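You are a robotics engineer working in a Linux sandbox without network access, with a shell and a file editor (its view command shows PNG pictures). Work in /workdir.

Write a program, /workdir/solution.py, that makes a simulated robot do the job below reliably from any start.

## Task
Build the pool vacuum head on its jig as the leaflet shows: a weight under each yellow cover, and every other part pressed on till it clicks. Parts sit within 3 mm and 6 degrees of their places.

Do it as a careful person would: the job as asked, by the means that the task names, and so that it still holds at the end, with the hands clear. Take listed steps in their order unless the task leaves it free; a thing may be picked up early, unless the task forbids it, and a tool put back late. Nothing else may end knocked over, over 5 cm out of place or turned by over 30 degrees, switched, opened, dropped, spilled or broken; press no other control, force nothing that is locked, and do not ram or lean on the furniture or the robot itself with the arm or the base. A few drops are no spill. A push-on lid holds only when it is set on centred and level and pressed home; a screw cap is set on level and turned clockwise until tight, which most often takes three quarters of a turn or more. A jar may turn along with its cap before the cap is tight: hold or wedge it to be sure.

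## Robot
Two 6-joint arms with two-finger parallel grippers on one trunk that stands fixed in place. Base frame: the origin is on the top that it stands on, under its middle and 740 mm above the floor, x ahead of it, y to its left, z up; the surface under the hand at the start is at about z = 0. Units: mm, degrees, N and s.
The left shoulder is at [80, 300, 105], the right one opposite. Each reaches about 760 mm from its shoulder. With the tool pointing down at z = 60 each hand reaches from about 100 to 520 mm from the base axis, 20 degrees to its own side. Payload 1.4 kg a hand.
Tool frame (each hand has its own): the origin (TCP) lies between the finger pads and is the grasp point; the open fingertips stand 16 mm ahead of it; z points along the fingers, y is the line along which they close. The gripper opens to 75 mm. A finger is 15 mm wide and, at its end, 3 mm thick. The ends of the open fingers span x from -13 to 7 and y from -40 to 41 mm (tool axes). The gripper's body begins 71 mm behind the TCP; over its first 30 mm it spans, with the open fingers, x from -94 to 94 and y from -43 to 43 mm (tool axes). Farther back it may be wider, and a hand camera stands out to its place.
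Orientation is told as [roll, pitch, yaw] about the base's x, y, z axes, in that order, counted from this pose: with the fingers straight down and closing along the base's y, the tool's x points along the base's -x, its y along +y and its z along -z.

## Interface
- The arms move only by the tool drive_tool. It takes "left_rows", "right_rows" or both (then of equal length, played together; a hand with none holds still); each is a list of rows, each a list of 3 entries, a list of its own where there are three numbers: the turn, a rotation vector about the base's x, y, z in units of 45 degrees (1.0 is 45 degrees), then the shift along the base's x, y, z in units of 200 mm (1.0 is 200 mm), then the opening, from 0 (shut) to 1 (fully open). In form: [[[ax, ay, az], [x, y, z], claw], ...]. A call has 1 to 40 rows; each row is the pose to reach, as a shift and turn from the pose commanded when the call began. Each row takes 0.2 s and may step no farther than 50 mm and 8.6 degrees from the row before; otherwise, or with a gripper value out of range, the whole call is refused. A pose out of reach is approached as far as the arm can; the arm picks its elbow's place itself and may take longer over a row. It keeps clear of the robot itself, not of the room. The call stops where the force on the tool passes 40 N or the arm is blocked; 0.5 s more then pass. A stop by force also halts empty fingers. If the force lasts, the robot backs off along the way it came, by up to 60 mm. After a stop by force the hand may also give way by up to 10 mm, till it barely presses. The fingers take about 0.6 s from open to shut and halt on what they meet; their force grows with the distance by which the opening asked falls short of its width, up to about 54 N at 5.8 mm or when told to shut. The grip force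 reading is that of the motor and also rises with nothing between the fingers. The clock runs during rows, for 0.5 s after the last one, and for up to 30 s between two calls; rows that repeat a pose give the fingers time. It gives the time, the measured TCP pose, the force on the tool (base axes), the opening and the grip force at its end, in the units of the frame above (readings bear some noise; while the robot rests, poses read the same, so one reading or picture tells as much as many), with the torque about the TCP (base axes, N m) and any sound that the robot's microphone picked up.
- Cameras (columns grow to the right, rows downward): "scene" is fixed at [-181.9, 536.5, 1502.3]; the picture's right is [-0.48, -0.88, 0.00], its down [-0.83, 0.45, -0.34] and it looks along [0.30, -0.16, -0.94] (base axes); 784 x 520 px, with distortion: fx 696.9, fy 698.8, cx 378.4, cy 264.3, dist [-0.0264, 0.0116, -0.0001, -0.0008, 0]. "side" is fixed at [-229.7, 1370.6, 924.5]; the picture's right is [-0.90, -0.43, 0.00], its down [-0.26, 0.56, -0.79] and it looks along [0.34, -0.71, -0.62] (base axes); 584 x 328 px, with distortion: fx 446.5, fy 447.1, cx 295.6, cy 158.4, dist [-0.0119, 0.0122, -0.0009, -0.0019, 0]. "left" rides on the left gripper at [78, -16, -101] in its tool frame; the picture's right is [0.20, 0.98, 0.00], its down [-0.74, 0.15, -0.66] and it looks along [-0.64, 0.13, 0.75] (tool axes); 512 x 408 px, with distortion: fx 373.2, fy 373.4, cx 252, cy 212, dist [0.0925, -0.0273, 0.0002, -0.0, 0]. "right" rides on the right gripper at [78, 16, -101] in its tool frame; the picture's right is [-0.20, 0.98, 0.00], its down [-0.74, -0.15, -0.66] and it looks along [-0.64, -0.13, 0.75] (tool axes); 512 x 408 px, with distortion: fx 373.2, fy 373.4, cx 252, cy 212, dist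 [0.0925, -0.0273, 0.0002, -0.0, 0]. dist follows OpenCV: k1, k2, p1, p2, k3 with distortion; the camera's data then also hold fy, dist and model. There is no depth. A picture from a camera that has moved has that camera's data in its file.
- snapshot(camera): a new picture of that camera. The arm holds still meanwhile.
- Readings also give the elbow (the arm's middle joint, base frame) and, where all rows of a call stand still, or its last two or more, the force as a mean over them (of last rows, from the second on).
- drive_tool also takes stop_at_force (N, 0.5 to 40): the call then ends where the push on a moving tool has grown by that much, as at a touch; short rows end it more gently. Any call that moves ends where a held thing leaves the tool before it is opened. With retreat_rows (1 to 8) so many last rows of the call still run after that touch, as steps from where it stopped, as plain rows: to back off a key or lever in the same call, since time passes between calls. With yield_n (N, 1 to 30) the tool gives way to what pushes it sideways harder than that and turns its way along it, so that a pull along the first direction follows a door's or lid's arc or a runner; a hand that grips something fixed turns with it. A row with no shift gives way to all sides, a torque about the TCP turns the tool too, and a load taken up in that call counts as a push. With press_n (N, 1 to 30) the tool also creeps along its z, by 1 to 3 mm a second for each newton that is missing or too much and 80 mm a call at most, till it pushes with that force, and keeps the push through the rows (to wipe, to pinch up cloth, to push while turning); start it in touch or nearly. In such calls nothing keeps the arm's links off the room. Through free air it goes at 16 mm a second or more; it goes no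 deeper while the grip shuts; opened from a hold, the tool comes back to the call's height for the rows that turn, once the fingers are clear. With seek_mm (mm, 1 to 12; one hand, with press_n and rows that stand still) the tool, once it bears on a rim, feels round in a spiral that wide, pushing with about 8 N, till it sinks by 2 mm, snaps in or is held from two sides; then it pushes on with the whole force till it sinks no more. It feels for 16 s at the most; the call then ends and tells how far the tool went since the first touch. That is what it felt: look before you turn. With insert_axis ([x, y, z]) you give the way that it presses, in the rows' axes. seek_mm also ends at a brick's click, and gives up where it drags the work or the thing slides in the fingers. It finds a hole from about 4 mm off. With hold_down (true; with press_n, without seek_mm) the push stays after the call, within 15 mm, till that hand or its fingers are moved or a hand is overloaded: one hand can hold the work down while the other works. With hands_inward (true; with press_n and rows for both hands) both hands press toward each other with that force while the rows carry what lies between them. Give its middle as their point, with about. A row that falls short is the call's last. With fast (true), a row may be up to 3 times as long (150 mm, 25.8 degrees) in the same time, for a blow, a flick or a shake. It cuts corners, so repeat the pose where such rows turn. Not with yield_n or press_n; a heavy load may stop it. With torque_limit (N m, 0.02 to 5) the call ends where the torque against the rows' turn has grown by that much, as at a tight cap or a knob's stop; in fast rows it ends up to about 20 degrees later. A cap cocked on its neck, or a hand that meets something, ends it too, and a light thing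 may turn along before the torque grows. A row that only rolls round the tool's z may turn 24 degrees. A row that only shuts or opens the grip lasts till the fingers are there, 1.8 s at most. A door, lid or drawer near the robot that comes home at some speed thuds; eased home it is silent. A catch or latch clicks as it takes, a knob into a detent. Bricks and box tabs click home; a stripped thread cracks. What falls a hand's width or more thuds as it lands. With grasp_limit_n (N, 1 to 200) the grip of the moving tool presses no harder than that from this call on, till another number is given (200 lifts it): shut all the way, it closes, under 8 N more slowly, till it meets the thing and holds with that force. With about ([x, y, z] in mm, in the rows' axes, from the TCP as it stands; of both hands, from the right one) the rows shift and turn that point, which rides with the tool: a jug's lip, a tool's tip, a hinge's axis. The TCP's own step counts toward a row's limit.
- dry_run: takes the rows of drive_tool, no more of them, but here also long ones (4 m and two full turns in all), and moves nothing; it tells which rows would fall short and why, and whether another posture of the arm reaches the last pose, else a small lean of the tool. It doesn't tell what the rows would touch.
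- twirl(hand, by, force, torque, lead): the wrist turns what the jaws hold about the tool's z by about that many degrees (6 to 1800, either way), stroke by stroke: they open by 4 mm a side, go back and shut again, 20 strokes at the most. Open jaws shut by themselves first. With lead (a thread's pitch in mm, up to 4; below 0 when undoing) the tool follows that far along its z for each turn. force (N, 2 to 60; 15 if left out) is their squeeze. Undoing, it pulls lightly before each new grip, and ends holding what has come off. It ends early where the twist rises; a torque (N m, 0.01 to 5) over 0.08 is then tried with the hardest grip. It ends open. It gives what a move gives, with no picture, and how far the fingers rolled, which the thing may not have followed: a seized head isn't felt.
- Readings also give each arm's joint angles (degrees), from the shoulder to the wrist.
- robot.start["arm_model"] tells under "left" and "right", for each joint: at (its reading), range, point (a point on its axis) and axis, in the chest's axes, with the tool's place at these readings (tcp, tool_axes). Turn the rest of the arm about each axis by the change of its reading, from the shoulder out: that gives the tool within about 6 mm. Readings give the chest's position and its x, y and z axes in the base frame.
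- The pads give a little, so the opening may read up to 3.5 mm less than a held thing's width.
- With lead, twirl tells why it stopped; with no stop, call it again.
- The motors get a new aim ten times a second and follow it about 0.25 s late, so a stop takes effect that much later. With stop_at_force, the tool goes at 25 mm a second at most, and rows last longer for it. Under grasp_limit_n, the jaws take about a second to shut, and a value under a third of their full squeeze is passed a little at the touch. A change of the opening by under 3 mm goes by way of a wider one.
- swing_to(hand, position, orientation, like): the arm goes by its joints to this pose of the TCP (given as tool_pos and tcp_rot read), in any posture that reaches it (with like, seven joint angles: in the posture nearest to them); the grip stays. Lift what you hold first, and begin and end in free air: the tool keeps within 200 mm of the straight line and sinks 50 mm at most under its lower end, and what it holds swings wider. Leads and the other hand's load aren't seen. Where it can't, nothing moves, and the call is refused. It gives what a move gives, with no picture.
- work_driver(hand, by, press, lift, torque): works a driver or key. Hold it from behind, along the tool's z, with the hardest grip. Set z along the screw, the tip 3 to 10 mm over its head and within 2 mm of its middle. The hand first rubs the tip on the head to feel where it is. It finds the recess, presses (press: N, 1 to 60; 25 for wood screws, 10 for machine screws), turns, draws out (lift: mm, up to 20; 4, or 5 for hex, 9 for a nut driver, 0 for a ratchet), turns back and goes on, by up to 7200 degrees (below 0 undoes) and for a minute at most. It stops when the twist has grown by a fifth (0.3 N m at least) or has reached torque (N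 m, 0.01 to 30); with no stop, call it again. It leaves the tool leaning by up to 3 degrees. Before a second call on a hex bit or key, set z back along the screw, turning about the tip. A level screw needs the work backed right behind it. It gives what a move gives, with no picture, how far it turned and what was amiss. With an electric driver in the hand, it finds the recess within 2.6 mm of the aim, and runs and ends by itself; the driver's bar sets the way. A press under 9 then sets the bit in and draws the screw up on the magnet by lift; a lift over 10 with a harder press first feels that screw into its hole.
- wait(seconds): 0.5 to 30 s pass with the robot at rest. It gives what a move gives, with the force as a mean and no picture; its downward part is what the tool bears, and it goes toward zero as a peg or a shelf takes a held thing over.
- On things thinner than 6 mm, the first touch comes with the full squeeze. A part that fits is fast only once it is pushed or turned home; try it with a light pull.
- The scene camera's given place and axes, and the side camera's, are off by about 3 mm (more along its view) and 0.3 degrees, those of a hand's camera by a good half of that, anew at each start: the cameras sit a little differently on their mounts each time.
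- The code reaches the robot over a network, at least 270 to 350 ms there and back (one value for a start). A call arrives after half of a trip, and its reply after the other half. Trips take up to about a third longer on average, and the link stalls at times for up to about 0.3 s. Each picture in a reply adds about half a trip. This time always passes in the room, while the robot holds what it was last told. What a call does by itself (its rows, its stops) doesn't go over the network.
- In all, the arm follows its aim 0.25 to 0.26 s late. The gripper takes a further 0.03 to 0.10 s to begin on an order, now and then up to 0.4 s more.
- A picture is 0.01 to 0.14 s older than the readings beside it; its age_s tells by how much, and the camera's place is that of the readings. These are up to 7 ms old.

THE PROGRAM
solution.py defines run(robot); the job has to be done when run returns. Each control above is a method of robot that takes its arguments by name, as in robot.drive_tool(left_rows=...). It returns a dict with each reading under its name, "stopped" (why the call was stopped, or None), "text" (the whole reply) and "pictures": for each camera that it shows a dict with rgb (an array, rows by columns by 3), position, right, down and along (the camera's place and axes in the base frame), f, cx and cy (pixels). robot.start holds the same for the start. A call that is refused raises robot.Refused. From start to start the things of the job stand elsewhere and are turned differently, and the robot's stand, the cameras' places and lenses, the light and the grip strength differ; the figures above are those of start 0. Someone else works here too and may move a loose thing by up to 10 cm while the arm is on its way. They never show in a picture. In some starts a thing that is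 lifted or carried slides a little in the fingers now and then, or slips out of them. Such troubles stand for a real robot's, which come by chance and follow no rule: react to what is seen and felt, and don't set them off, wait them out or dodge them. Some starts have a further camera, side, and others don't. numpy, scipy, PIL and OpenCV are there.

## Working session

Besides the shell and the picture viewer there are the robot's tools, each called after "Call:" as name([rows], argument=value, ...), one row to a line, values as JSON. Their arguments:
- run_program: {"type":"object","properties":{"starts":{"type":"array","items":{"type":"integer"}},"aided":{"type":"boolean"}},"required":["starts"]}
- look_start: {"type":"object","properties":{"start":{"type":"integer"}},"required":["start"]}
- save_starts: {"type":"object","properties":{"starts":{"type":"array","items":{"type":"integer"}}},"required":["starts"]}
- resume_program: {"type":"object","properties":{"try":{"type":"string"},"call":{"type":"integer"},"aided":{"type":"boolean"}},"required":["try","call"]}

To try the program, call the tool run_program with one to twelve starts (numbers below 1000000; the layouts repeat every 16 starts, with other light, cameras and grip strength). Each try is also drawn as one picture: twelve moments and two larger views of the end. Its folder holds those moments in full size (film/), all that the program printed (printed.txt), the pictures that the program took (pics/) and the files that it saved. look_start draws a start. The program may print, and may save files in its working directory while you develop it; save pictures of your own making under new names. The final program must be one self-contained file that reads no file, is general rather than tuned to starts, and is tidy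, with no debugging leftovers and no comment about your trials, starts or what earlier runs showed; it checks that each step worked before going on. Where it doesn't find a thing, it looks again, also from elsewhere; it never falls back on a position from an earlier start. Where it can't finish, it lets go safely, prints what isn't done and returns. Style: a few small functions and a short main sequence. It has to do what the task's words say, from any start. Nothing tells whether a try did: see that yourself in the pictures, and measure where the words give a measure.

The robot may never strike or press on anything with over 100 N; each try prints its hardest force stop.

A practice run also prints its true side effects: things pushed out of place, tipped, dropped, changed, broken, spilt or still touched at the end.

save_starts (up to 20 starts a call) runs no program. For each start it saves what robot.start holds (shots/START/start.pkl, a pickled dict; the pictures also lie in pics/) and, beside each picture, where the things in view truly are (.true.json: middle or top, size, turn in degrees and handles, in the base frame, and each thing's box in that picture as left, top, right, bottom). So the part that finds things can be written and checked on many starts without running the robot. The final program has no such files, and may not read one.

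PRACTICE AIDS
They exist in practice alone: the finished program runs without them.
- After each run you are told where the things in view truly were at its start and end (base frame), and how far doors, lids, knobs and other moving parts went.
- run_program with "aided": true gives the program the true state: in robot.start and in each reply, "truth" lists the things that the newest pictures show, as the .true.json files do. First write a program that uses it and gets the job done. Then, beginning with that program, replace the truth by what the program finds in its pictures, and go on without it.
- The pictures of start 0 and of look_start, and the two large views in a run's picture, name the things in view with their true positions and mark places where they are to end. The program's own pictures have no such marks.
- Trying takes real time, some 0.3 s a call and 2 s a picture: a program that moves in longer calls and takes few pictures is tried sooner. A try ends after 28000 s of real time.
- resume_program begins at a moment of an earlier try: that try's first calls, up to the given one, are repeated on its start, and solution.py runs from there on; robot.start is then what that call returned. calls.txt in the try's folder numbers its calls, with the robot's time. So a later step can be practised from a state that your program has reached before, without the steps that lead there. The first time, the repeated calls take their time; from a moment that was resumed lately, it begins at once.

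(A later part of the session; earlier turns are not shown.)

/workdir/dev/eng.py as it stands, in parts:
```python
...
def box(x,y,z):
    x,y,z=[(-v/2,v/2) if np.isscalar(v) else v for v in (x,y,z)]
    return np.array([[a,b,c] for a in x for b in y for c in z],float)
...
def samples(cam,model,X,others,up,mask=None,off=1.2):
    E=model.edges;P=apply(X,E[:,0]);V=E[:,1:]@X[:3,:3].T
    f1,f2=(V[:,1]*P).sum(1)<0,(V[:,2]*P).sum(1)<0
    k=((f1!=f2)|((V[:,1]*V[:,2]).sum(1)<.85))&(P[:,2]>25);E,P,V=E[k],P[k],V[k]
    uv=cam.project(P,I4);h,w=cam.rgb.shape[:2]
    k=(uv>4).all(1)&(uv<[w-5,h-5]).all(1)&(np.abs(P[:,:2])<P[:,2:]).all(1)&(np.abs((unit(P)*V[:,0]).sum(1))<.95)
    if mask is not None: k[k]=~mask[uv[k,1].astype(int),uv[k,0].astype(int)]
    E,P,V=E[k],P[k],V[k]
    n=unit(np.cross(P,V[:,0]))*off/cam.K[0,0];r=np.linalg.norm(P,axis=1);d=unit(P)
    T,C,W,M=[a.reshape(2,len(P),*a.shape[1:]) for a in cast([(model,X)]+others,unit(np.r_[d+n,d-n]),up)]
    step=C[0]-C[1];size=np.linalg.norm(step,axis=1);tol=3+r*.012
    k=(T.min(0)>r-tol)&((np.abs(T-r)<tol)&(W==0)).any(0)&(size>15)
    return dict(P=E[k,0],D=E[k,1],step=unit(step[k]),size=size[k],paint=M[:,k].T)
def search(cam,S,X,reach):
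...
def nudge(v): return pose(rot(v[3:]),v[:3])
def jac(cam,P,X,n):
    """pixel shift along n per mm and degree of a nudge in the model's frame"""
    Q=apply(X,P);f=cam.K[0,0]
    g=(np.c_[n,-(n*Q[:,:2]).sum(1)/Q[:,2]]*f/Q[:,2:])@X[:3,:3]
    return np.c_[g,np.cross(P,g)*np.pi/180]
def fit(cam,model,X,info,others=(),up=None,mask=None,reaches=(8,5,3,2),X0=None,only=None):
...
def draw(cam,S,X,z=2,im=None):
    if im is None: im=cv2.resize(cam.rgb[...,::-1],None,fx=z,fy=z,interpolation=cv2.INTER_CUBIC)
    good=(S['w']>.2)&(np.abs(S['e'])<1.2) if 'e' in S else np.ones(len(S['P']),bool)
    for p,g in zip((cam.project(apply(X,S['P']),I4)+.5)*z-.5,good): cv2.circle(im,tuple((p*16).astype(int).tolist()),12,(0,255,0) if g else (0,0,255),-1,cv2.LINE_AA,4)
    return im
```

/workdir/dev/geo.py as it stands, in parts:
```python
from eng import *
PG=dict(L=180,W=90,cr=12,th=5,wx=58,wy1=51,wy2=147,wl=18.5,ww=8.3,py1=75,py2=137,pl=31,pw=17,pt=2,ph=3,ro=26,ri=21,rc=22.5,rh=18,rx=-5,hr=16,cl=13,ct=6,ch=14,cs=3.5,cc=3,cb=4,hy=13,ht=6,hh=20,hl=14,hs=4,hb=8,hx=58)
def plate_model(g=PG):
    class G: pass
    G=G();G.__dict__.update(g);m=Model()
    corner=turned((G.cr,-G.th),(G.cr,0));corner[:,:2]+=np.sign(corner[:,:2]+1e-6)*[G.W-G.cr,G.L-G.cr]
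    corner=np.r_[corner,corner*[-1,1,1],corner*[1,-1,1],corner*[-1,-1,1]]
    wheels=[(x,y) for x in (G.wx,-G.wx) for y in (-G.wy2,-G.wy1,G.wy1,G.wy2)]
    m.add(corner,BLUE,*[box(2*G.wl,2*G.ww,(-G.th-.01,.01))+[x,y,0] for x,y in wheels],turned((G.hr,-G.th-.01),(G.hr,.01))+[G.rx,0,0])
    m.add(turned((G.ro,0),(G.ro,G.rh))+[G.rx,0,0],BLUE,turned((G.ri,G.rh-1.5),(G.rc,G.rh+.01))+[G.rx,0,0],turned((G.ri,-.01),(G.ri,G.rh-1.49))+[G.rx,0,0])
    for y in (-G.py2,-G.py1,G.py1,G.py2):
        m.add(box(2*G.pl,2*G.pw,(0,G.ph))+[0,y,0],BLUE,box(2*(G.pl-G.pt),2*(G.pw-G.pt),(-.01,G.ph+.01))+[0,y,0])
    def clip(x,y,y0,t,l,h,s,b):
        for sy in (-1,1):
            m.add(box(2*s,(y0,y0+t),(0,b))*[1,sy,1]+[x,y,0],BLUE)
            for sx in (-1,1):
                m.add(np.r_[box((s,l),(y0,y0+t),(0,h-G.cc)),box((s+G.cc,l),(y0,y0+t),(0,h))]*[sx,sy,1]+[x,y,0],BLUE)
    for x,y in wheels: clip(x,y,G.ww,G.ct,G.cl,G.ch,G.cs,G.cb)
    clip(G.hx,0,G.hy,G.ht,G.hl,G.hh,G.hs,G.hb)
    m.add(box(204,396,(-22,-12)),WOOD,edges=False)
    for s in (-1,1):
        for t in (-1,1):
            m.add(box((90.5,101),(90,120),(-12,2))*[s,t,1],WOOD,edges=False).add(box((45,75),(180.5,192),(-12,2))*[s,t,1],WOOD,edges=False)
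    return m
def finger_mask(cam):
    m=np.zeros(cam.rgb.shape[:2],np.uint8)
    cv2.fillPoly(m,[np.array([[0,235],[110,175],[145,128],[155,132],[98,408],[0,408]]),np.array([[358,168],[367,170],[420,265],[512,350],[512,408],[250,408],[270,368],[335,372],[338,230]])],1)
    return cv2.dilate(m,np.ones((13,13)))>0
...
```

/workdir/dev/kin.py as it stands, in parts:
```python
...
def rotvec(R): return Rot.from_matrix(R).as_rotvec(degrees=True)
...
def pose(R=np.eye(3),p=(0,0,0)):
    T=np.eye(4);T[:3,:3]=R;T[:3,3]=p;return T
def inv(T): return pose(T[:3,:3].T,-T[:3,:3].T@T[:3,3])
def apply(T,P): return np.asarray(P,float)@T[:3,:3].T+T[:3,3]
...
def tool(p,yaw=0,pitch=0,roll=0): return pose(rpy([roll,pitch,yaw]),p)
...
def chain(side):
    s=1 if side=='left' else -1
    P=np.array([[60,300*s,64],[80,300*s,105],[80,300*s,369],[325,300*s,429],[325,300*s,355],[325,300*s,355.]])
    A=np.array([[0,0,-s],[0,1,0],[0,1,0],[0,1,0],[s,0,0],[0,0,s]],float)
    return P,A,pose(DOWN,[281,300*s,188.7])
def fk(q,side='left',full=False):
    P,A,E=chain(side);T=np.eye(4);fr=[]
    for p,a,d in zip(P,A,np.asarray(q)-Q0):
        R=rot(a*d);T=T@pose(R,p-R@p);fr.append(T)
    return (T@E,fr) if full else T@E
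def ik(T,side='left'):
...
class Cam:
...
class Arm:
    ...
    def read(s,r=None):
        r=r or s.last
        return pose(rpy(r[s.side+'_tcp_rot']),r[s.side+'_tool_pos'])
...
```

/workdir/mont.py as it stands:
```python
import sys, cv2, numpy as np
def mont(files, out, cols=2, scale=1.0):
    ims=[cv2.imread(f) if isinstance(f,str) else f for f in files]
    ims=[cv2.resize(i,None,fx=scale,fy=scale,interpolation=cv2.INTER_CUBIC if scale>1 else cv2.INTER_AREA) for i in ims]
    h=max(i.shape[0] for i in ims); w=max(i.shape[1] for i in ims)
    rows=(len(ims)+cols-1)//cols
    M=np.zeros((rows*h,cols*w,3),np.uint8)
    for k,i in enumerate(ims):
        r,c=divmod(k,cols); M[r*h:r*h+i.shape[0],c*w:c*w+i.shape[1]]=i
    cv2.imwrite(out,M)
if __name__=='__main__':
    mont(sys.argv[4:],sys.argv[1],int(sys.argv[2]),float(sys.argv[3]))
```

View /workdir/v/a.png

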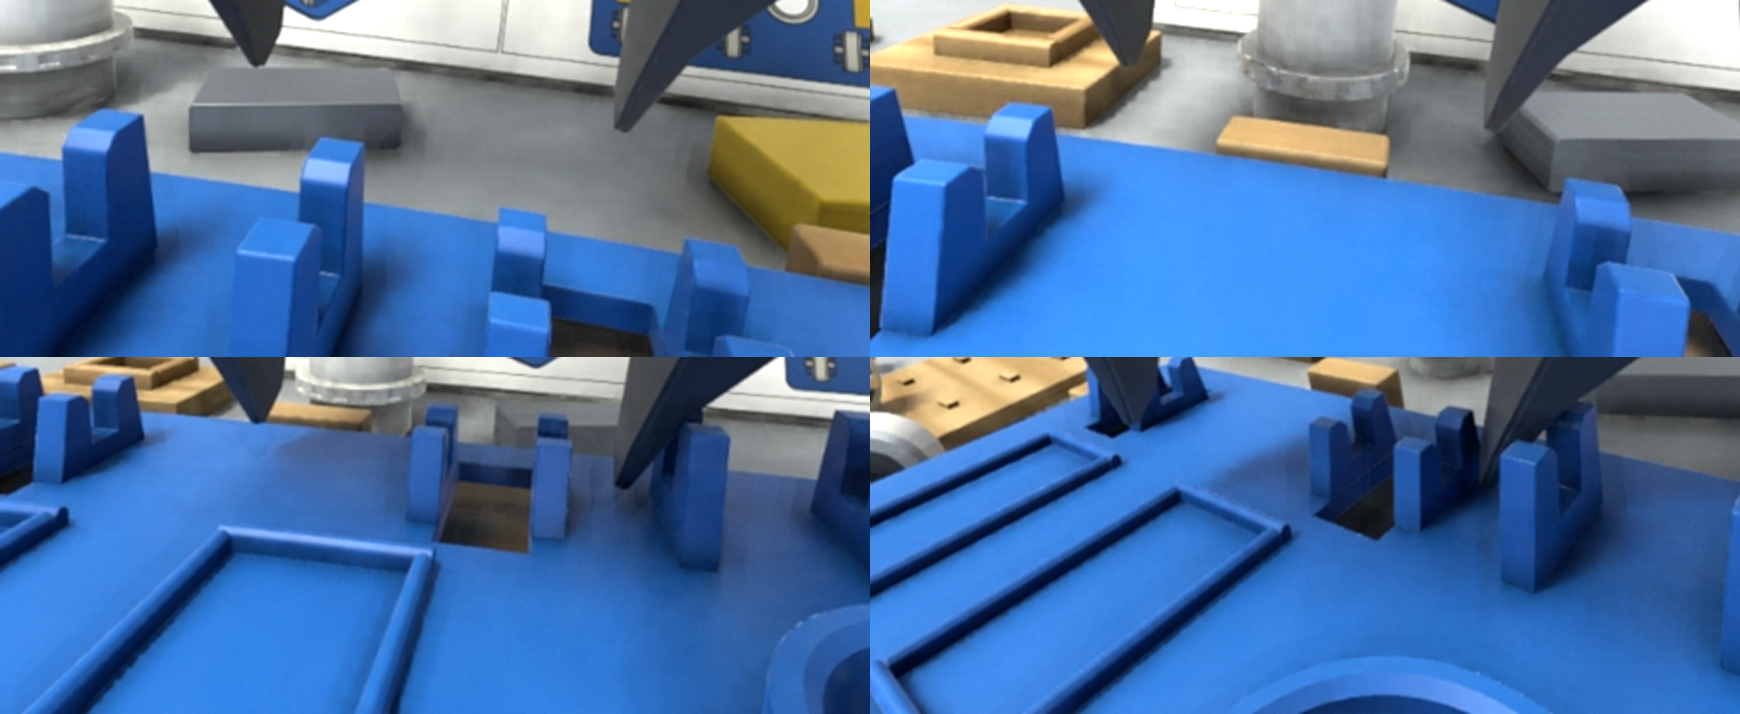

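```bash
cd /workdir; python3 - <<'E'
import re
s=open('dev/geo.py').read()
s=s.replace("rx=-5,","rx=-11.5,").replace("cl=13,ct=6,ch=14,cs=3.5,cc=3,cb=4,hy=13,ht=6,hh=20,hl=14,hs=4,hb=8,hx=58","cl=14,cu=11,ct=6,ch=14,cs=3.5,cc=3,cb=4,cy=8.4,hy=13,ht=6,hh=20,hl=15,hu=12,hs=4.5,hb=7,hx=58,pc=.8,rd=1.5,cd=3")
s=s.replace("def clip(x,y,y0,t,l,h,s,b):","def clip(x,y,y0,t,l,h,s,b,u):")
s=s.replace("np.r_[box((s,l),(y0,y0+t),(0,h-G.cc)),box((s+G.cc,l),(y0,y0+t),(0,h))]","np.array([[a,c,z] for a,z in ((s,0),(s,h-G.cd),(s+G.cc,h),(u,h),(l,0)) for c in (y0,y0+t)])")
s=s.replace("clip(x,y,G.ww,G.ct,G.cl,G.ch,G.cs,G.cb)","clip(x,y,G.cy,G.ct,G.cl,G.ch,G.cs,G.cb,G.cu)").replace("G.hs,G.hb)","G.hs,G.hb,G.hu)")
s=s.replace("G.rh-1.5)","G.rh-G.rd)").replace("G.rh-1.49)","G.rh-G.rd+.01)")
open('dev/geo.py','w').write(s)
E
cat > dev/ba.py <<'E'
from eng import *
from scipy.spatial import cKDTree
def bundle(build,g,views,free,reaches,info,strong=None,verbose=True):
    """views: list of [cam,X,mask,others]; refines g and X in place"""
    for reach in reaches:
        M=build(g);key=lambda m:np.c_[m.edges[:,0],3*(m.edges[:,2]+m.edges[:,3])]
        dP=[]
        for a in free:
            M2=build({**g,a:g[a]+.013});d,i=cKDTree(key(M2)).query(key(M));D=(M2.edges[i,0]-M.edges[:,0])/.013;D[d>.06]=0;dP.append(D)
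        dP=np.stack(dP,-1);tree=cKDTree(np.c_[M.edges[:,0],M.edges[:,1]])
        A=np.eye(len(free))*.5;b=np.zeros(len(free));sc=[]
        for v in views:
            cam,X,mask,others=v
            X,s,S,H=fit(cam,M,X,info,others,mask=mask,reaches=(reach,),only=strong);v[1]=X;sc.append(s)
            S=samples(cam,M,X,list(others),cam.T[2,:3],mask)
            q,n,e,w=search(cam,S,X,reach);J=jac(cam,S['P'],X,n);W=w/(1+(e/(.35*reach))**2)
            G=np.einsum('ij,ijk->ik',J[:,:3],dP[tree.query(np.c_[S['P'],S['D']])[1]])
            Hi=np.linalg.inv(J.T@(J*W[:,None])+info);B=J.T@(G*W[:,None])
            A+=G.T@(G*W[:,None])-B.T@Hi@B;b+=G.T@(W*e)-B.T@Hi@(J.T@(W*e))
        d=np.clip(np.linalg.solve(A,b)*1.5,-1.5,1.5)
        for a,x in zip(free,d): g[a]=round(float(g[a]+x),2)
        if verbose: print(reach,'score %.3f'%np.mean(sc),flush=True)
    return g
E
cat > t5.py <<'E'
import sys;sys.path.insert(0,'dev')
from geo import *
from ba import *
import pickle,time
from mont import mont
poses=pickle.load(open('poses.pkl','rb'));views=[]
for s in (0,6):
    L,R=pickle.load(open(f'runs/004_start{s}/log.pkl','rb'))
    for k in range(s//6,36,2):
        cam=Cam(L[k]['pic']);views.append([cam,poses[s,k],finger_mask(cam),[]])
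info=np.diag(1/np.array([20,20,8,3,3,5.])**2)
g=bundle(plate_model,dict(PG),views,[a for a in PG if a not in('L','pc')],(6,5,5,4,4,3,3,3,2,2),info);print(g)
pickle.dump(g,open('pg.pkl','wb'))
M=plate_model(g);ims=[]
for k in (3,4):
    cam,X,mask,_=views[k];X,s,S,H=fit(cam,M,X,info,mask=mask,reaches=(2,));ims.append(draw(cam,S,X,2.6)[:700])
mont(ims,'v/a.png',1)
E
time python3 t5.py
```

```text
6 score 0.552
5 score 0.713
5 score 0.769
4 score 0.779
4 score 0.798
3 score 0.787
3 score 0.782
3 score 0.734
2 score 0.732
2 score 0.760
{'L': 180, 'W': 90.02, 'cr': 12.1, 'th': 0.01, 'wx': 57.92, 'wy1': 50.01, 'wy2': 144.92, 'wl': 18.33, 'ww': 7.96, 'py1': 74.04, 'py2': 135.99, 'pl': 31.3, 'pw': 17.39, 'pt': 2.56, 'ph': 3.83, 'ro': 23.14, 'ri': 19.45, 'rc': 19.52, 'rh': 16.08, 'rx': -13.93, 'hr': 15.34, 'cl': 12.87, 'cu': 9.96, 'ct': 5.89, 'ch': 15.91, 'cs': 4.43, 'cc': -0.65, 'cb': 5.6, 'cy': 8.24, 'hy': 12.17, 'ht': 5.75, 'hh': 21.88, 'hl': 14.8, 'hu': 11.96, 'hs': 4.84, 'hb': 8.23, 'hx': 56.11, 'pc': 0.8, 'rd': 0.12, 'cd': 4.55}
real	2m52.498s
user	3m27.420s
sys	0m1.548s
```

View /workdir/v/a.png

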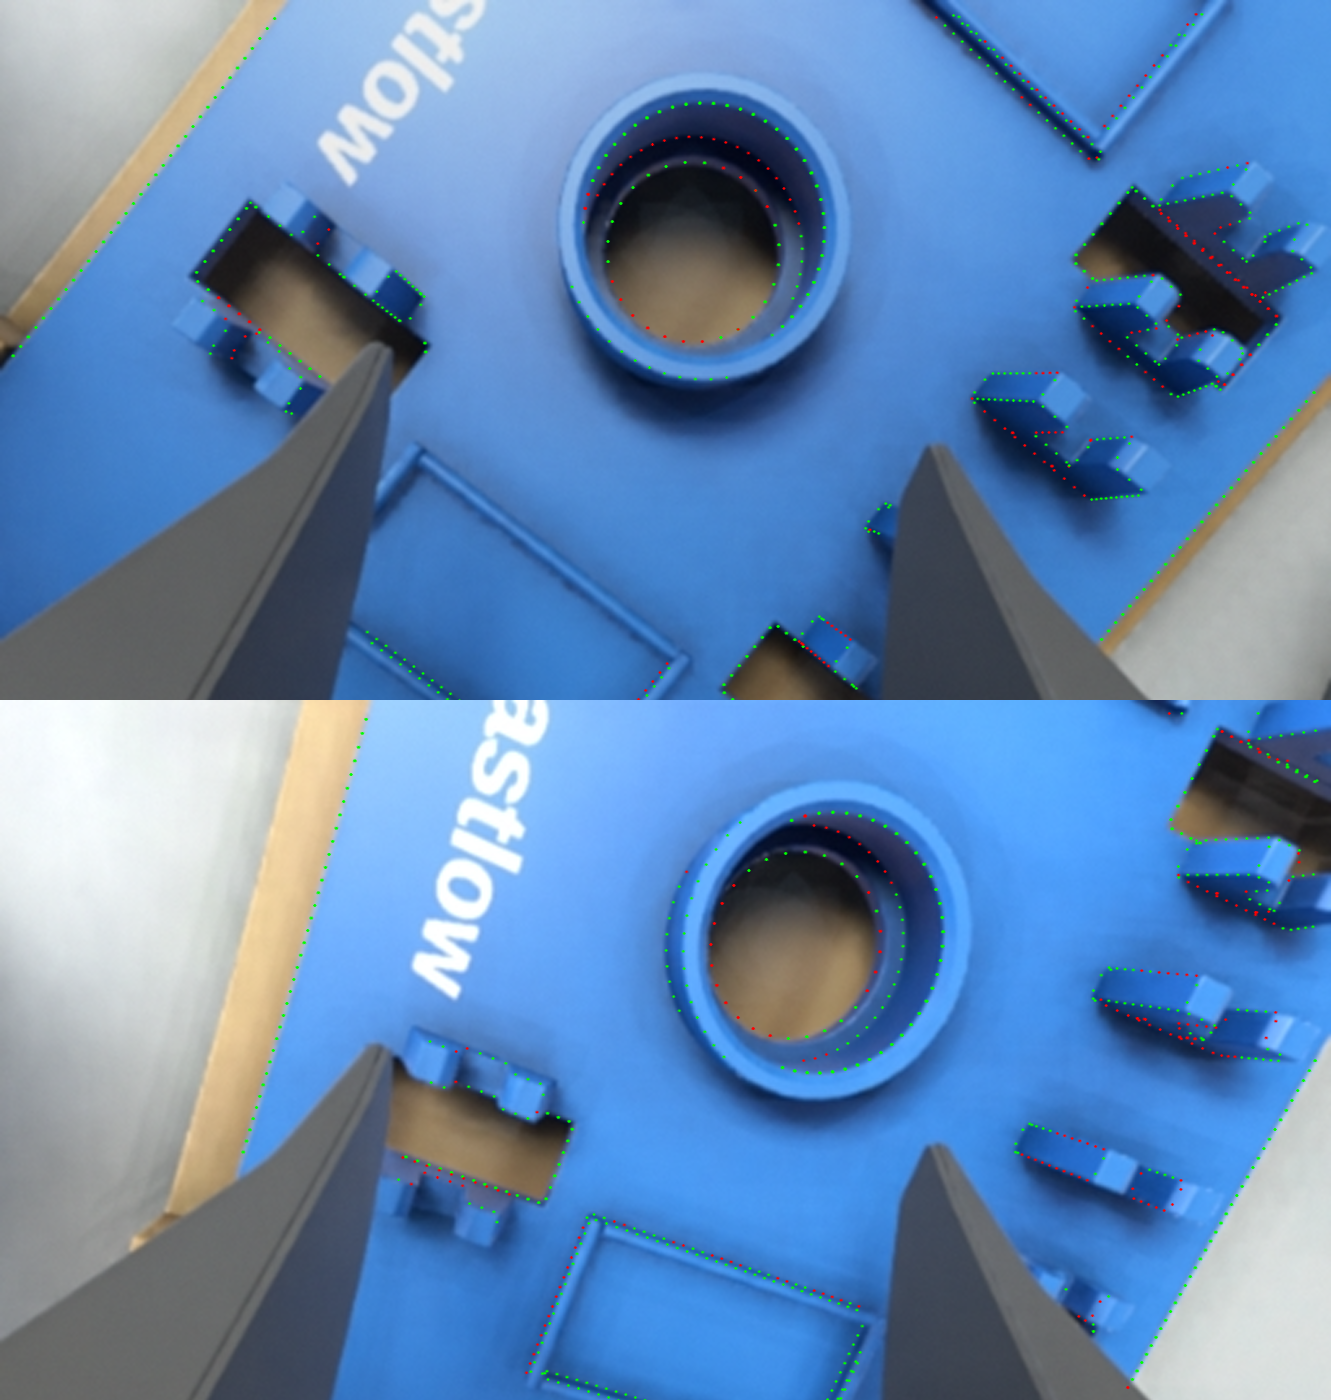

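```bash
cd /workdir; python3 - <<'E'
import re
s=open('dev/geo.py').read()
s=re.sub(r"PG=dict\(.*\)\n","PG=dict(L=180,W=90,cr=12,th=4,wx=58,wy1=50,wy2=145,wl=18.3,ww=8,py1=74,py2=136,pl=31.3,pw=17.3,pt=2.5,ph=3.5,ro=24,ri=19.4,rc=21,rh=18,rx=-14,hr=15.5,cl=13,cu=10,ct=6,ch=16,cs=3.6,cc=2,cb=5.5,cy=8,hy=12,ht=6,hh=22,hl=15,hu=12,hs=4.5,hb=8,hx=56,pc=.8,rd=2,cd=2.5)\n",s,1)
open('dev/geo.py','w').write(s)
s=open('dev/eng.py').read()
s=s.replace("    step=C[0]-C[1];","    C*=np.where(T>r+2.5,.8,1)[...,None]\n    step=C[0]-C[1];")
open('dev/eng.py','w').write(s)
E
sed -i "s/\[a for a in PG if a not in('L','pc')\],(6,5,5,4,4,3,3,3,2,2)/'wl ww pl pw pt ph ro ri rc rh hr cl cu cs cc cb hs hb rd cd hl hu ch hh'.split(),(4,3,2,2,2)/" t5.py
cat >> t5.py <<'E'
out={}
for s in (0,3,6):
    L,R=pickle.load(open(f'runs/004_start{s}/log.pkl','rb'));sc=[]
    for k in range(36):
        cam=Cam(L[k]['pic']);X,a,S,H=fit(cam,M,poses[s,k],info,mask=finger_mask(cam),reaches=(5,3,2));out[s,k]=(X,a,H);sc.append(a)
    print(np.array(sc))
pickle.dump(out,open('poses2.pkl','wb'))
E
export OMP_NUM_THREADS=1 OPENBLAS_NUM_THREADS=1; time python3 t5.py
cat > t6.py <<'E'
import sys;sys.path.insert(0,'dev')
from geo import *
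import pickle
from scipy.optimize import least_squares
poses=pickle.load(open('poses2.pkl','rb'))
def grav(q):
    T,fr=fk(q,full=True);P,A,_=chain('left')
    cm=[(1,[80,300,237],1.47),(2,[205,300,420],.98),(3,[330,300,385],.47),(4,[330,300,350],.4),(5,[318,300,280],.7)]
    tau=np.zeros(6)
    for j in range(6):
        p=apply(fr[j],P[j]);a=fr[j][:3,:3]@A[j]
        for i,c,m in cm:
            if i>=j: tau[j]+=np.cross(apply(fr[i],c)-p,[0,0,-9.81*m])@a/1000
    return tau
for s in (0,3,6):
    L,R=pickle.load(open(f'runs/004_start{s}/log.pkl','rb'));L=L[:36]
    Q=np.array([ik(l['read']) for l in L]);G=np.array([grav(q) for q in Q]);Dq=np.sign(np.diff(np.r_[[ik(tool([300,300,150]))],Q],axis=0))
    C=np.mean([inv(l['read'])@Cam(l['pic']).T for l in L],0);u,_,v=np.linalg.svd(C[:3,:3]);C[:3,:3]=u@v
    if s==0: print(np.round(C,4).tolist());print('grav',G.mean(0),G.std(0))
    Xs=[poses[s,k][0] for k in range(36)];P0=pose(p=(Cam(L[9]['pic']).T@Xs[9])[:3,3])
    for name,use in (('offsets',(0,0,0)),('+grav',(1,0,0)),('+backlash',(1,1,0)),('+gain',(1,1,1))):
        def res(x,raw=False):
            Pl=P0@nudge([x[0],x[1],x[2],0,0,x[3]]);out=[]
            for q,g,d,X in zip(Q,G,Dq,Xs):
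                T=fk(q+x[4:10]+use[0]*x[16:22]*g+use[1]*x[22:28]*d+use[2]*x[28:34]*np.radians(q-Q.mean(0)))@nudge(x[10:16])
                D=inv(T)@Pl@inv(X)@inv(C);out.append(np.r_[D[:3,3],rotvec(D[:3,:3])])
            out=np.array(out)
            return out if raw else np.r_[(out/[.5,.5,.5,.15,.15,.15]).ravel(),x[4:10]/5,x[10:13]/2,x[13:16]/.5,x[16:]/2]
        r=least_squares(res,np.zeros(34),loss='soft_l1');x=r.x;E=res(x,True)
        print(s,name,'rms',E.std(0),'plate',P0[:3,3]+x[:3],x[3].round(2),'off',x[4:10],'mount',x[10:16]);
        if use[1]: print('      grav',x[16:22],'bl',x[22:28],'gain',x[28:])
E
python3 t6.py
```

```text
4 score 0.717
3 score 0.737
2 score 0.740
2 score 0.747
2 score 0.748
{'L': 180, 'W': 90, 'cr': 12, 'th': 4, 'wx': 58, 'wy1': 50, 'wy2': 145, 'wl': 18.47, 'ww': 8.21, 'py1': 74, 'py2': 136, 'pl': 31.09, 'pw': 17.1, 'pt': 1.99, 'ph': 3.44, 'ro': 23.46, 'ri': 19.48, 'rc': 20.42, 'rh': 17.3, 'rx': -14, 'hr': 15.79, 'cl': 12.87, 'cu': 10.02, 'ct': 6, 'ch': 16.19, 'cs': 4.12, 'cc': 1.44, 'cb': 5.63, 'cy': 8, 'hy': 12, 'ht': 6, 'hh': 22.23, 'hl': 14.62, 'hu': 12.03, 'hs': 4.62, 'hb': 8.58, 'hx': 56, 'pc': 0.8, 'rd': 1.38, 'cd': 1.83}
[0.69 0.62 0.67 0.68 0.68 0.78 0.69 0.72 0.72 0.76 0.72 0.76 0.78 0.73 0.7  0.72 0.7  0.83 0.72 0.71 0.75 0.63 0.7  0.68 0.67 0.67 0.72 0.72 0.74 0.74 0.73 0.73 0.68
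 0.83 0.85 0.77]
[0.71 0.66 0.69 0.7  0.71 0.75 0.73 0.77 0.73 0.76 0.73 0.78 0.8  0.75 0.76 0.75 0.73 0.84 0.77 0.74 0.77 0.64 0.71 0.7  0.69 0.68 0.71 0.76 0.78 0.78 0.77 0.76 0.73
 0.86 0.84 0.78]
[0.74 0.76 0.8  0.78 0.79 0.79 0.78 0.87 0.83 0.78 0.74 0.75 0.82 0.74 0.79 0.82 0.73 0.81 0.75 0.74 0.73 0.74 0.71 0.78 0.76 0.72 0.72 0.75 0.79 0.79 0.77 0.77 0.78
 0.78 0.88 0.81]
[[0.2027, -0.7386, -0.6429, 77.6837], [0.9792, 0.1533, 0.1327, -15.965], [0.0005, -0.6565, 0.7543, -100.7952], [0.0, 0.0, 0.0, 1.0]]
grav [ 0.    4.97  4.93 -0.18 -0.02 -0.  ] [0.   1.65 0.28 0.21 0.14 0.  ]
0 offsets rms [0.6  0.58 0.39 0.22 0.27 0.16] plate [274.84 354.12  27.98] 0.4 off [ 0.   -0.15 -0.68 -1.76  1.34 -1.98] mount [-1.94 -0.29 -0.2   0.06 -0.18  0.03]
0 +grav rms [0.5  0.47 0.32 0.19 0.26 0.14] plate [274.5  354.18  23.03] 0.41 off [-0.   -0.48 -0.97 -2.51  1.33 -1.99] mount [-2.04 -0.21  1.06  0.06 -0.09  0.03]
0 +backlash rms [0.49 0.45 0.33 0.19 0.26 0.13] plate [274.57 354.17  23.26] 0.41 off [ 0.   -0.47 -1.26 -2.49  1.33 -1.98] mount [-1.99 -0.22  0.95  0.06 -0.09  0.03]
      grav [0.   0.05 0.28 0.61 0.32 0.27] bl [-0.03  0.03  0.03  0.02  0.   -0.01] gain [0. 0. 0. 0. 0. 0.]
0 +gain rms [0.48 0.44 0.32 0.19 0.25 0.13] plate [274.41 354.12  25.23] 0.4 off [ 0.   -1.87 -0.31 -2.12  1.35 -1.99] mount [-1.89 -0.24  0.59  0.06 -0.07  0.03]
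      grav [0.   0.32 0.03 0.68 1.23 0.32] bl [-0.04  0.04  0.03  0.02 -0.   -0.01] gain [ 0.04 -2.21 -0.06 -0.21  0.55  0.  ]
3 offsets rms [0.66 0.54 0.44 0.21 0.28 0.16] plate [277.16 352.66  25.67] 0.57 off [-0.   -0.19 -0.21 -2.9   2.16  1.7 ] mount [ 0.04  0.2  -1.16  0.04 -0.14 -0.03]
3 +grav rms [0.57 0.46 0.4  0.18 0.27 0.13] plate [276.92 352.71  21.01] 0.57 off [-0.   -0.48 -0.63 -3.61  2.15  1.7 ] mount [-0.01  0.26  0.07  0.03 -0.04 -0.03]
3 +backlash rms [0.53 0.43 0.4  0.18 0.27 0.13] plate [276.9  352.73  21.12] 0.57 off [-0.   -0.48 -1.12 -3.56  2.16  1.7 ] mount [ 0.04  0.23  0.24  0.03 -0.02 -0.03]
      grav [0.   0.05 0.33 0.5  0.52 0.12] bl [-0.    0.05  0.04  0.02 -0.   -0.02] gain [0. 0. 0. 0. 0. 0.]
3 +gain rms [0.5  0.43 0.4  0.18 0.27 0.13] plate [276.63 352.65  21.68] 0.55 off [-0.   -1.3  -0.43 -3.51  2.18  1.68] mount [ 0.18  0.19 -0.12  0.03  0.02 -0.02]
      grav [0.   0.2  0.19 0.67 1.76 0.23] bl [-0.01  0.06  0.06  0.01 -0.01 -0.02] gain [ 0.06 -1.24 -0.12  0.12  0.7   0.01]
6 offsets rms [0.59 0.57 0.52 0.24 0.32 0.17] plate [323.79 401.61  25.56] 0.16 off [ 0.   -0.27  0.11 -2.43  0.75  0.24] mount [-0.87  0.18 -0.63 -0.08 -0.04 -0.01]
6 +grav rms [0.46 0.48 0.48 0.21 0.31 0.16] plate [323.58 401.55  21.01] 0.15 off [ 0.   -0.48  0.01 -3.19  0.73  0.21] mount [-1.09  0.21  0.17 -0.1  -0.03 -0.01]
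6 +backlash rms [0.45 0.47 0.44 0.21 0.31 0.14] plate [323.66 401.55  21.55] 0.16 off [-0.   -0.46 -0.31 -3.09  0.73  0.23] mount [-1.03  0.21  0.07 -0.11 -0.05 -0.01]
      grav [-0.    0.04  0.23  0.52 -0.28  0.05] bl [-0.04  0.02  0.03  0.   -0.01 -0.06] gain [0. 0. 0. 0. 0. 0.]
6 +gain rms [0.42 0.46 0.43 0.21 0.32 0.14] plate [323.84 401.52  23.89] 0.15 off [-0.   -1.78  0.5  -2.67  0.74  0.22] mount [-0.95  0.19 -0.38 -0.11 -0.04 -0.01]
      grav [-0.    0.3  -0.01  0.52  0.75  0.02] bl [-0.04  0.02  0.04  0.01 -0.02 -0.05] gain [-0.04 -2.21 -0.09 -0.32  0.7  -0.01]<stdin>:3: DeprecationWarning: 'count' is passed as positional argument

real	1m36.319s
user	1m34.670s
sys	0m1.533s
```

```bash
cd /workdir; cat > t7.py <<'E'
exec(open('t6.py').read().split("for s in (0,3,6)")[0])
try:
    import matplotlib;matplotlib.use('Agg');import matplotlib.pyplot as plt
except Exception as e: print(e);plt=None
rows=[]
for s in (0,3,6):
    L,R=pickle.load(open(f'runs/004_start{s}/log.pkl','rb'));L=L[:36]
    Q=np.array([ik(l['read']) for l in L]);G=np.array([grav(q) for q in Q]);Dq=np.diff(np.r_[[ik(tool([300,300,150]))],Q],axis=0)
    C=np.mean([inv(l['read'])@Cam(l['pic']).T for l in L],0);u,_,v=np.linalg.svd(C[:3,:3]);C[:3,:3]=u@v
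    Xs=[poses[s,k][0] for k in range(36)];P0=pose(p=(Cam(L[9]['pic']).T@Xs[9])[:3,3])
    def dq(x):
        Pl=P0@nudge([x[0],x[1],x[2],0,0,x[3]])
        return np.array([ik(Pl@inv(X)@inv(C)@inv(nudge(x[10:16]))) for X in Xs])-Q
    def res(x): return np.r_[((dq(x)-x[4:10]-x[16:22]*G)/[.1,.1,.1,.3,.3,.3]).ravel(),x[4:10]/5,x[10:13]/2,x[13:16]/.5,x[16:]/[.1,.1,.1,1,1,1]]
    x=least_squares(res,np.zeros(22),loss='soft_l1').x;E=dq(x)-x[4:10]-x[16:22]*G*[1,1,1,0,0,0];print(P0[:3,3]+x[:3],x[3:],E.std(0));rows.append((G,Dq,E,Q))
im=np.full((900,1500,3),255,np.uint8)
for j in range(6):
    for r,k in enumerate((0,1,3)):
        v=np.concatenate([a[k][:,j] for a in rows]);lo,hi=v.min(),v.max()+1e-3
        cv2.rectangle(im,(j*250,r*300),(j*250+249,r*300+299),(0,0,0));cv2.putText(im,'j%d %s %.2f..%.2f'%(j+1,['grav','dq','','q'][k],lo,hi),(j*250+4,r*300+15),0,.45,(0,0,0))
        for a,c in zip(rows,[(255,0,0),(0,150,0),(0,0,255)]):
            for u,e in zip(a[k][:,j],a[2][:,j]): cv2.circle(im,(int(j*250+10+230*(u-lo)/(hi-lo)),int(r*300+150-e*130)),2,c,-1)
cv2.imwrite('v/a.png',im)
E
python3 t7.py
```

```text
No module named 'matplotlib'
[275.98 354.14  25.39] [ 0.45 -0.   -0.16 -1.14 -1.98  1.33 -1.93 -1.94 -0.31  1.11  0.09 -0.08  0.03 -0.    0.04  0.1   0.43  0.23 -0.  ] [0.15 0.16 0.15 0.17 0.28 0.17]
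[278.39 352.59  23.8 ] [ 0.64 -0.   -0.17 -1.13 -3.02  2.12  1.76  0.04  0.16 -0.16  0.05 -0.09 -0.02  0.    0.04  0.17  0.27  0.   -0.02] [0.13 0.18 0.16 0.2  0.22 0.17]
[325.63 401.71  22.37] [ 0.22 -0.   -0.06 -0.97 -2.68  0.71  0.29 -1.15  0.15  1.2  -0.08  0.02 -0.01 -0.    0.04  0.2   0.31  0.04 -0.01] [0.13 0.15 0.17 0.17 0.33 0.15]
```

View /workdir/v/a.png

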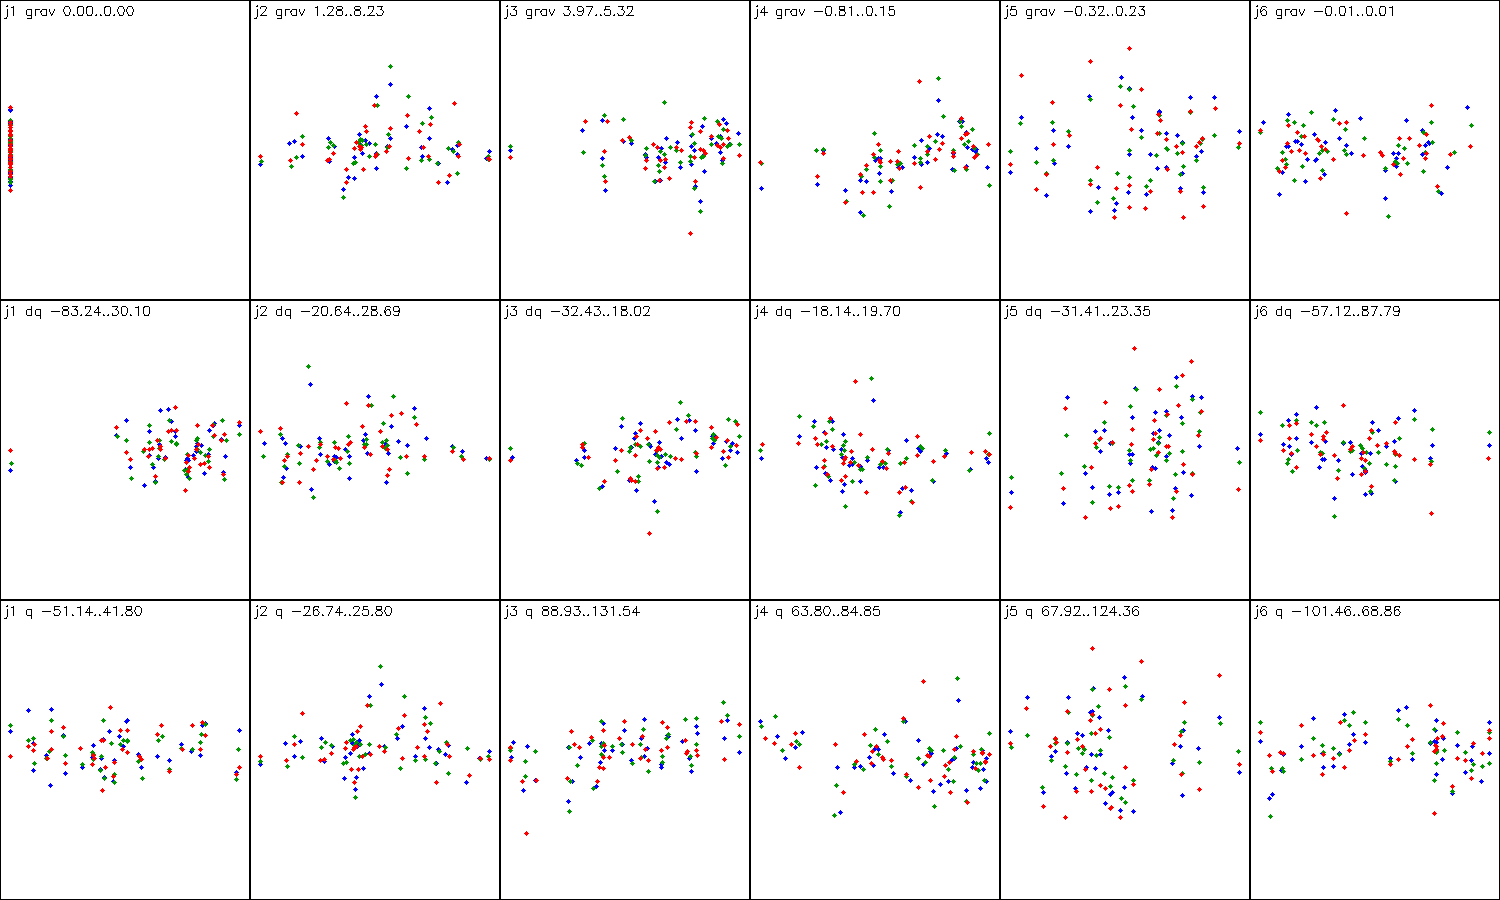

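```bash
cd /workdir; cat >> t7.py <<'E'
G,Dq,E,Q=[np.concatenate([a[k] for a in rows]) for k in range(4)]
F={}
for j in range(6):
    for n,f in (('sin',np.sin),('cos',np.cos)):
        for m in (1,2,3,4): F[f'{n}{m}q{j+1}']=f(m*np.radians(Q[:,j]))
    F[f'dir{j+1}']=np.sign(Dq[:,j]);F[f'g{j+1}']=G[:,j]
Rs=np.array([fk(q)[2,:3] for q in Q])
for j in range(3):F[f'up{j}']=Rs[:,j]
for j in range(6):
    ch=[];out=[]
    for _ in range(3):
        def sc(k):
            A=np.c_[np.ones(len(Q)),np.array([F[a] for a in ch+[k]]).T];c=np.linalg.lstsq(A,E[:,j],rcond=None)[0];return (E[:,j]-A@c).std(),c
        k=min(F,key=lambda k:sc(k)[0]);s,c=sc(k);ch.append(k);out.append('%s %.3f'%(k,s))
    print(j+1,'%.3f'%E[:,j].std(),out,c)
print(np.corrcoef(E.T))
print(np.array([np.corrcoef(rows[0][2][:,j],rows[2][2][:,j])[0,1] for j in range(6)]))
E
python3 t7.py | tail -14
```

```text
[325.63 401.71  22.37] [ 0.22 -0.   -0.06 -0.97 -2.68  0.71  0.29 -1.15  0.15  1.2  -0.08  0.02 -0.01 -0.    0.04  0.2   0.31  0.04 -0.01] [0.13 0.15 0.17 0.17 0.33 0.15]
1 0.139 ['cos3q3 0.118', 'cos2q6 0.112', 'up1 0.109'] [ 0.12 -0.17  0.07 -0.35]
2 0.164 ['cos1q1 0.141', 'dir3 0.134', 'dir6 0.128'] [ 0.88 -0.95 -0.05 -0.04]
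3 0.159 ['cos4q3 0.141', 'sin2q1 0.131', 'dir2 0.129'] [-0.01 -0.12 -0.08 -0.03]
4 0.178 ['up0 0.154', 'cos1q1 0.149', 'sin1q4 0.145'] [ 1.73 -0.45 -0.44 -1.33]
5 0.282 ['sin2q1 0.159', 'cos3q5 0.128', 'g6 0.121'] [  0.1    0.44  -0.16 -13.9 ]
6 0.164 ['dir5 0.155', 'cos2q6 0.150', 'sin3q6 0.145'] [ 0.01  0.05  0.06 -0.05]
[[ 1.    0.02 -0.21 -0.01  0.25  0.47]
 [ 0.02  1.   -0.63  0.58  0.08  0.05]
 [-0.21 -0.63  1.   -0.53 -0.28 -0.13]
 [-0.01  0.58 -0.53  1.   -0.2   0.19]
 [ 0.25  0.08 -0.28 -0.2   1.    0.43]
 [ 0.47  0.05 -0.13  0.19  0.43  1.  ]]
[0.59 0.58 0.26 0.44 0.85 0.27]
```

```bash
cd /workdir; sed -e 's/nudge(\[x\[0\],x\[1\],x\[2\],0,0,x\[3\]\])/nudge([x[0],x[1],x[2],x[22],x[23],x[3]])/' -e 's/x\[16:\]\/\[.1,.1,.1,1,1,1\]/x[16:]\/[.1,.1,.1,1,1,1,3,3]/' -e 's/np.zeros(22)/np.zeros(24)/' t7.py > t8.py; python3 t8.py
```

```text
No module named 'matplotlib'
[273.34 354.54  22.49] [ 0.44  0.    0.18 -0.37 -2.04  1.51 -1.92 -1.92 -0.35  1.14  0.09 -0.11  0.03  0.    0.05  0.03  0.66  0.82 -0.    0.09  0.73] [0.15 0.15 0.14 0.2  0.18 0.17]
[276.14 353.06  22.01] [ 0.65  0.    0.07 -0.29 -2.99  2.31  1.78  0.1   0.13 -0.26  0.05 -0.1  -0.02  0.    0.05  0.06  0.49  0.43 -0.02  0.11  0.58] [0.12 0.17 0.16 0.21 0.13 0.17]
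[321.89 402.19  17.75] [ 0.22 -0.    0.36  0.3  -2.77  0.93  0.28 -0.99  0.09  1.18 -0.07  0.05 -0.01 -0.    0.04  0.06  0.7   0.79 -0.02  0.08  0.98] [0.13 0.12 0.12 0.2  0.15 0.1 ]
1 0.134 ['cos3q3 0.113', 'dir1 0.109', 'cos2q6 0.106'] [ 0.13 -0.17 -0.03  0.04]
2 0.146 ['cos1q1 0.139', 'dir3 0.134', 'dir6 0.126'] [ 0.53 -0.57 -0.05 -0.05]
3 0.140 ['cos1q1 0.132', 'dir3 0.126', 'dir6 0.124'] [-0.51  0.55  0.04  0.03]
4 0.204 ['g4 0.146', 'cos1q1 0.137', 'sin2q6 0.134'] [ 0.51  0.66 -0.56  0.04]
5 0.159 ['cos3q5 0.115', 'g6 0.109', 'dir5 0.106'] [ -0.    -0.17 -11.27  -0.03]
6 0.148 ['cos2q6 0.142', 'g4 0.137', 'sin3q6 0.133'] [ 0.05  0.09  0.22 -0.05]
[[ 1.   -0.03 -0.13 -0.03  0.42  0.53]
 [-0.03  1.   -0.83  0.47  0.12  0.09]
 [-0.13 -0.83  1.   -0.5  -0.07 -0.09]
 [-0.03  0.47 -0.5   1.    0.13  0.23]
 [ 0.42  0.12 -0.07  0.13  1.    0.46]
 [ 0.53  0.09 -0.09  0.23  0.46  1.  ]]
[0.56 0.46 0.02 0.63 0.67 0.05]
```

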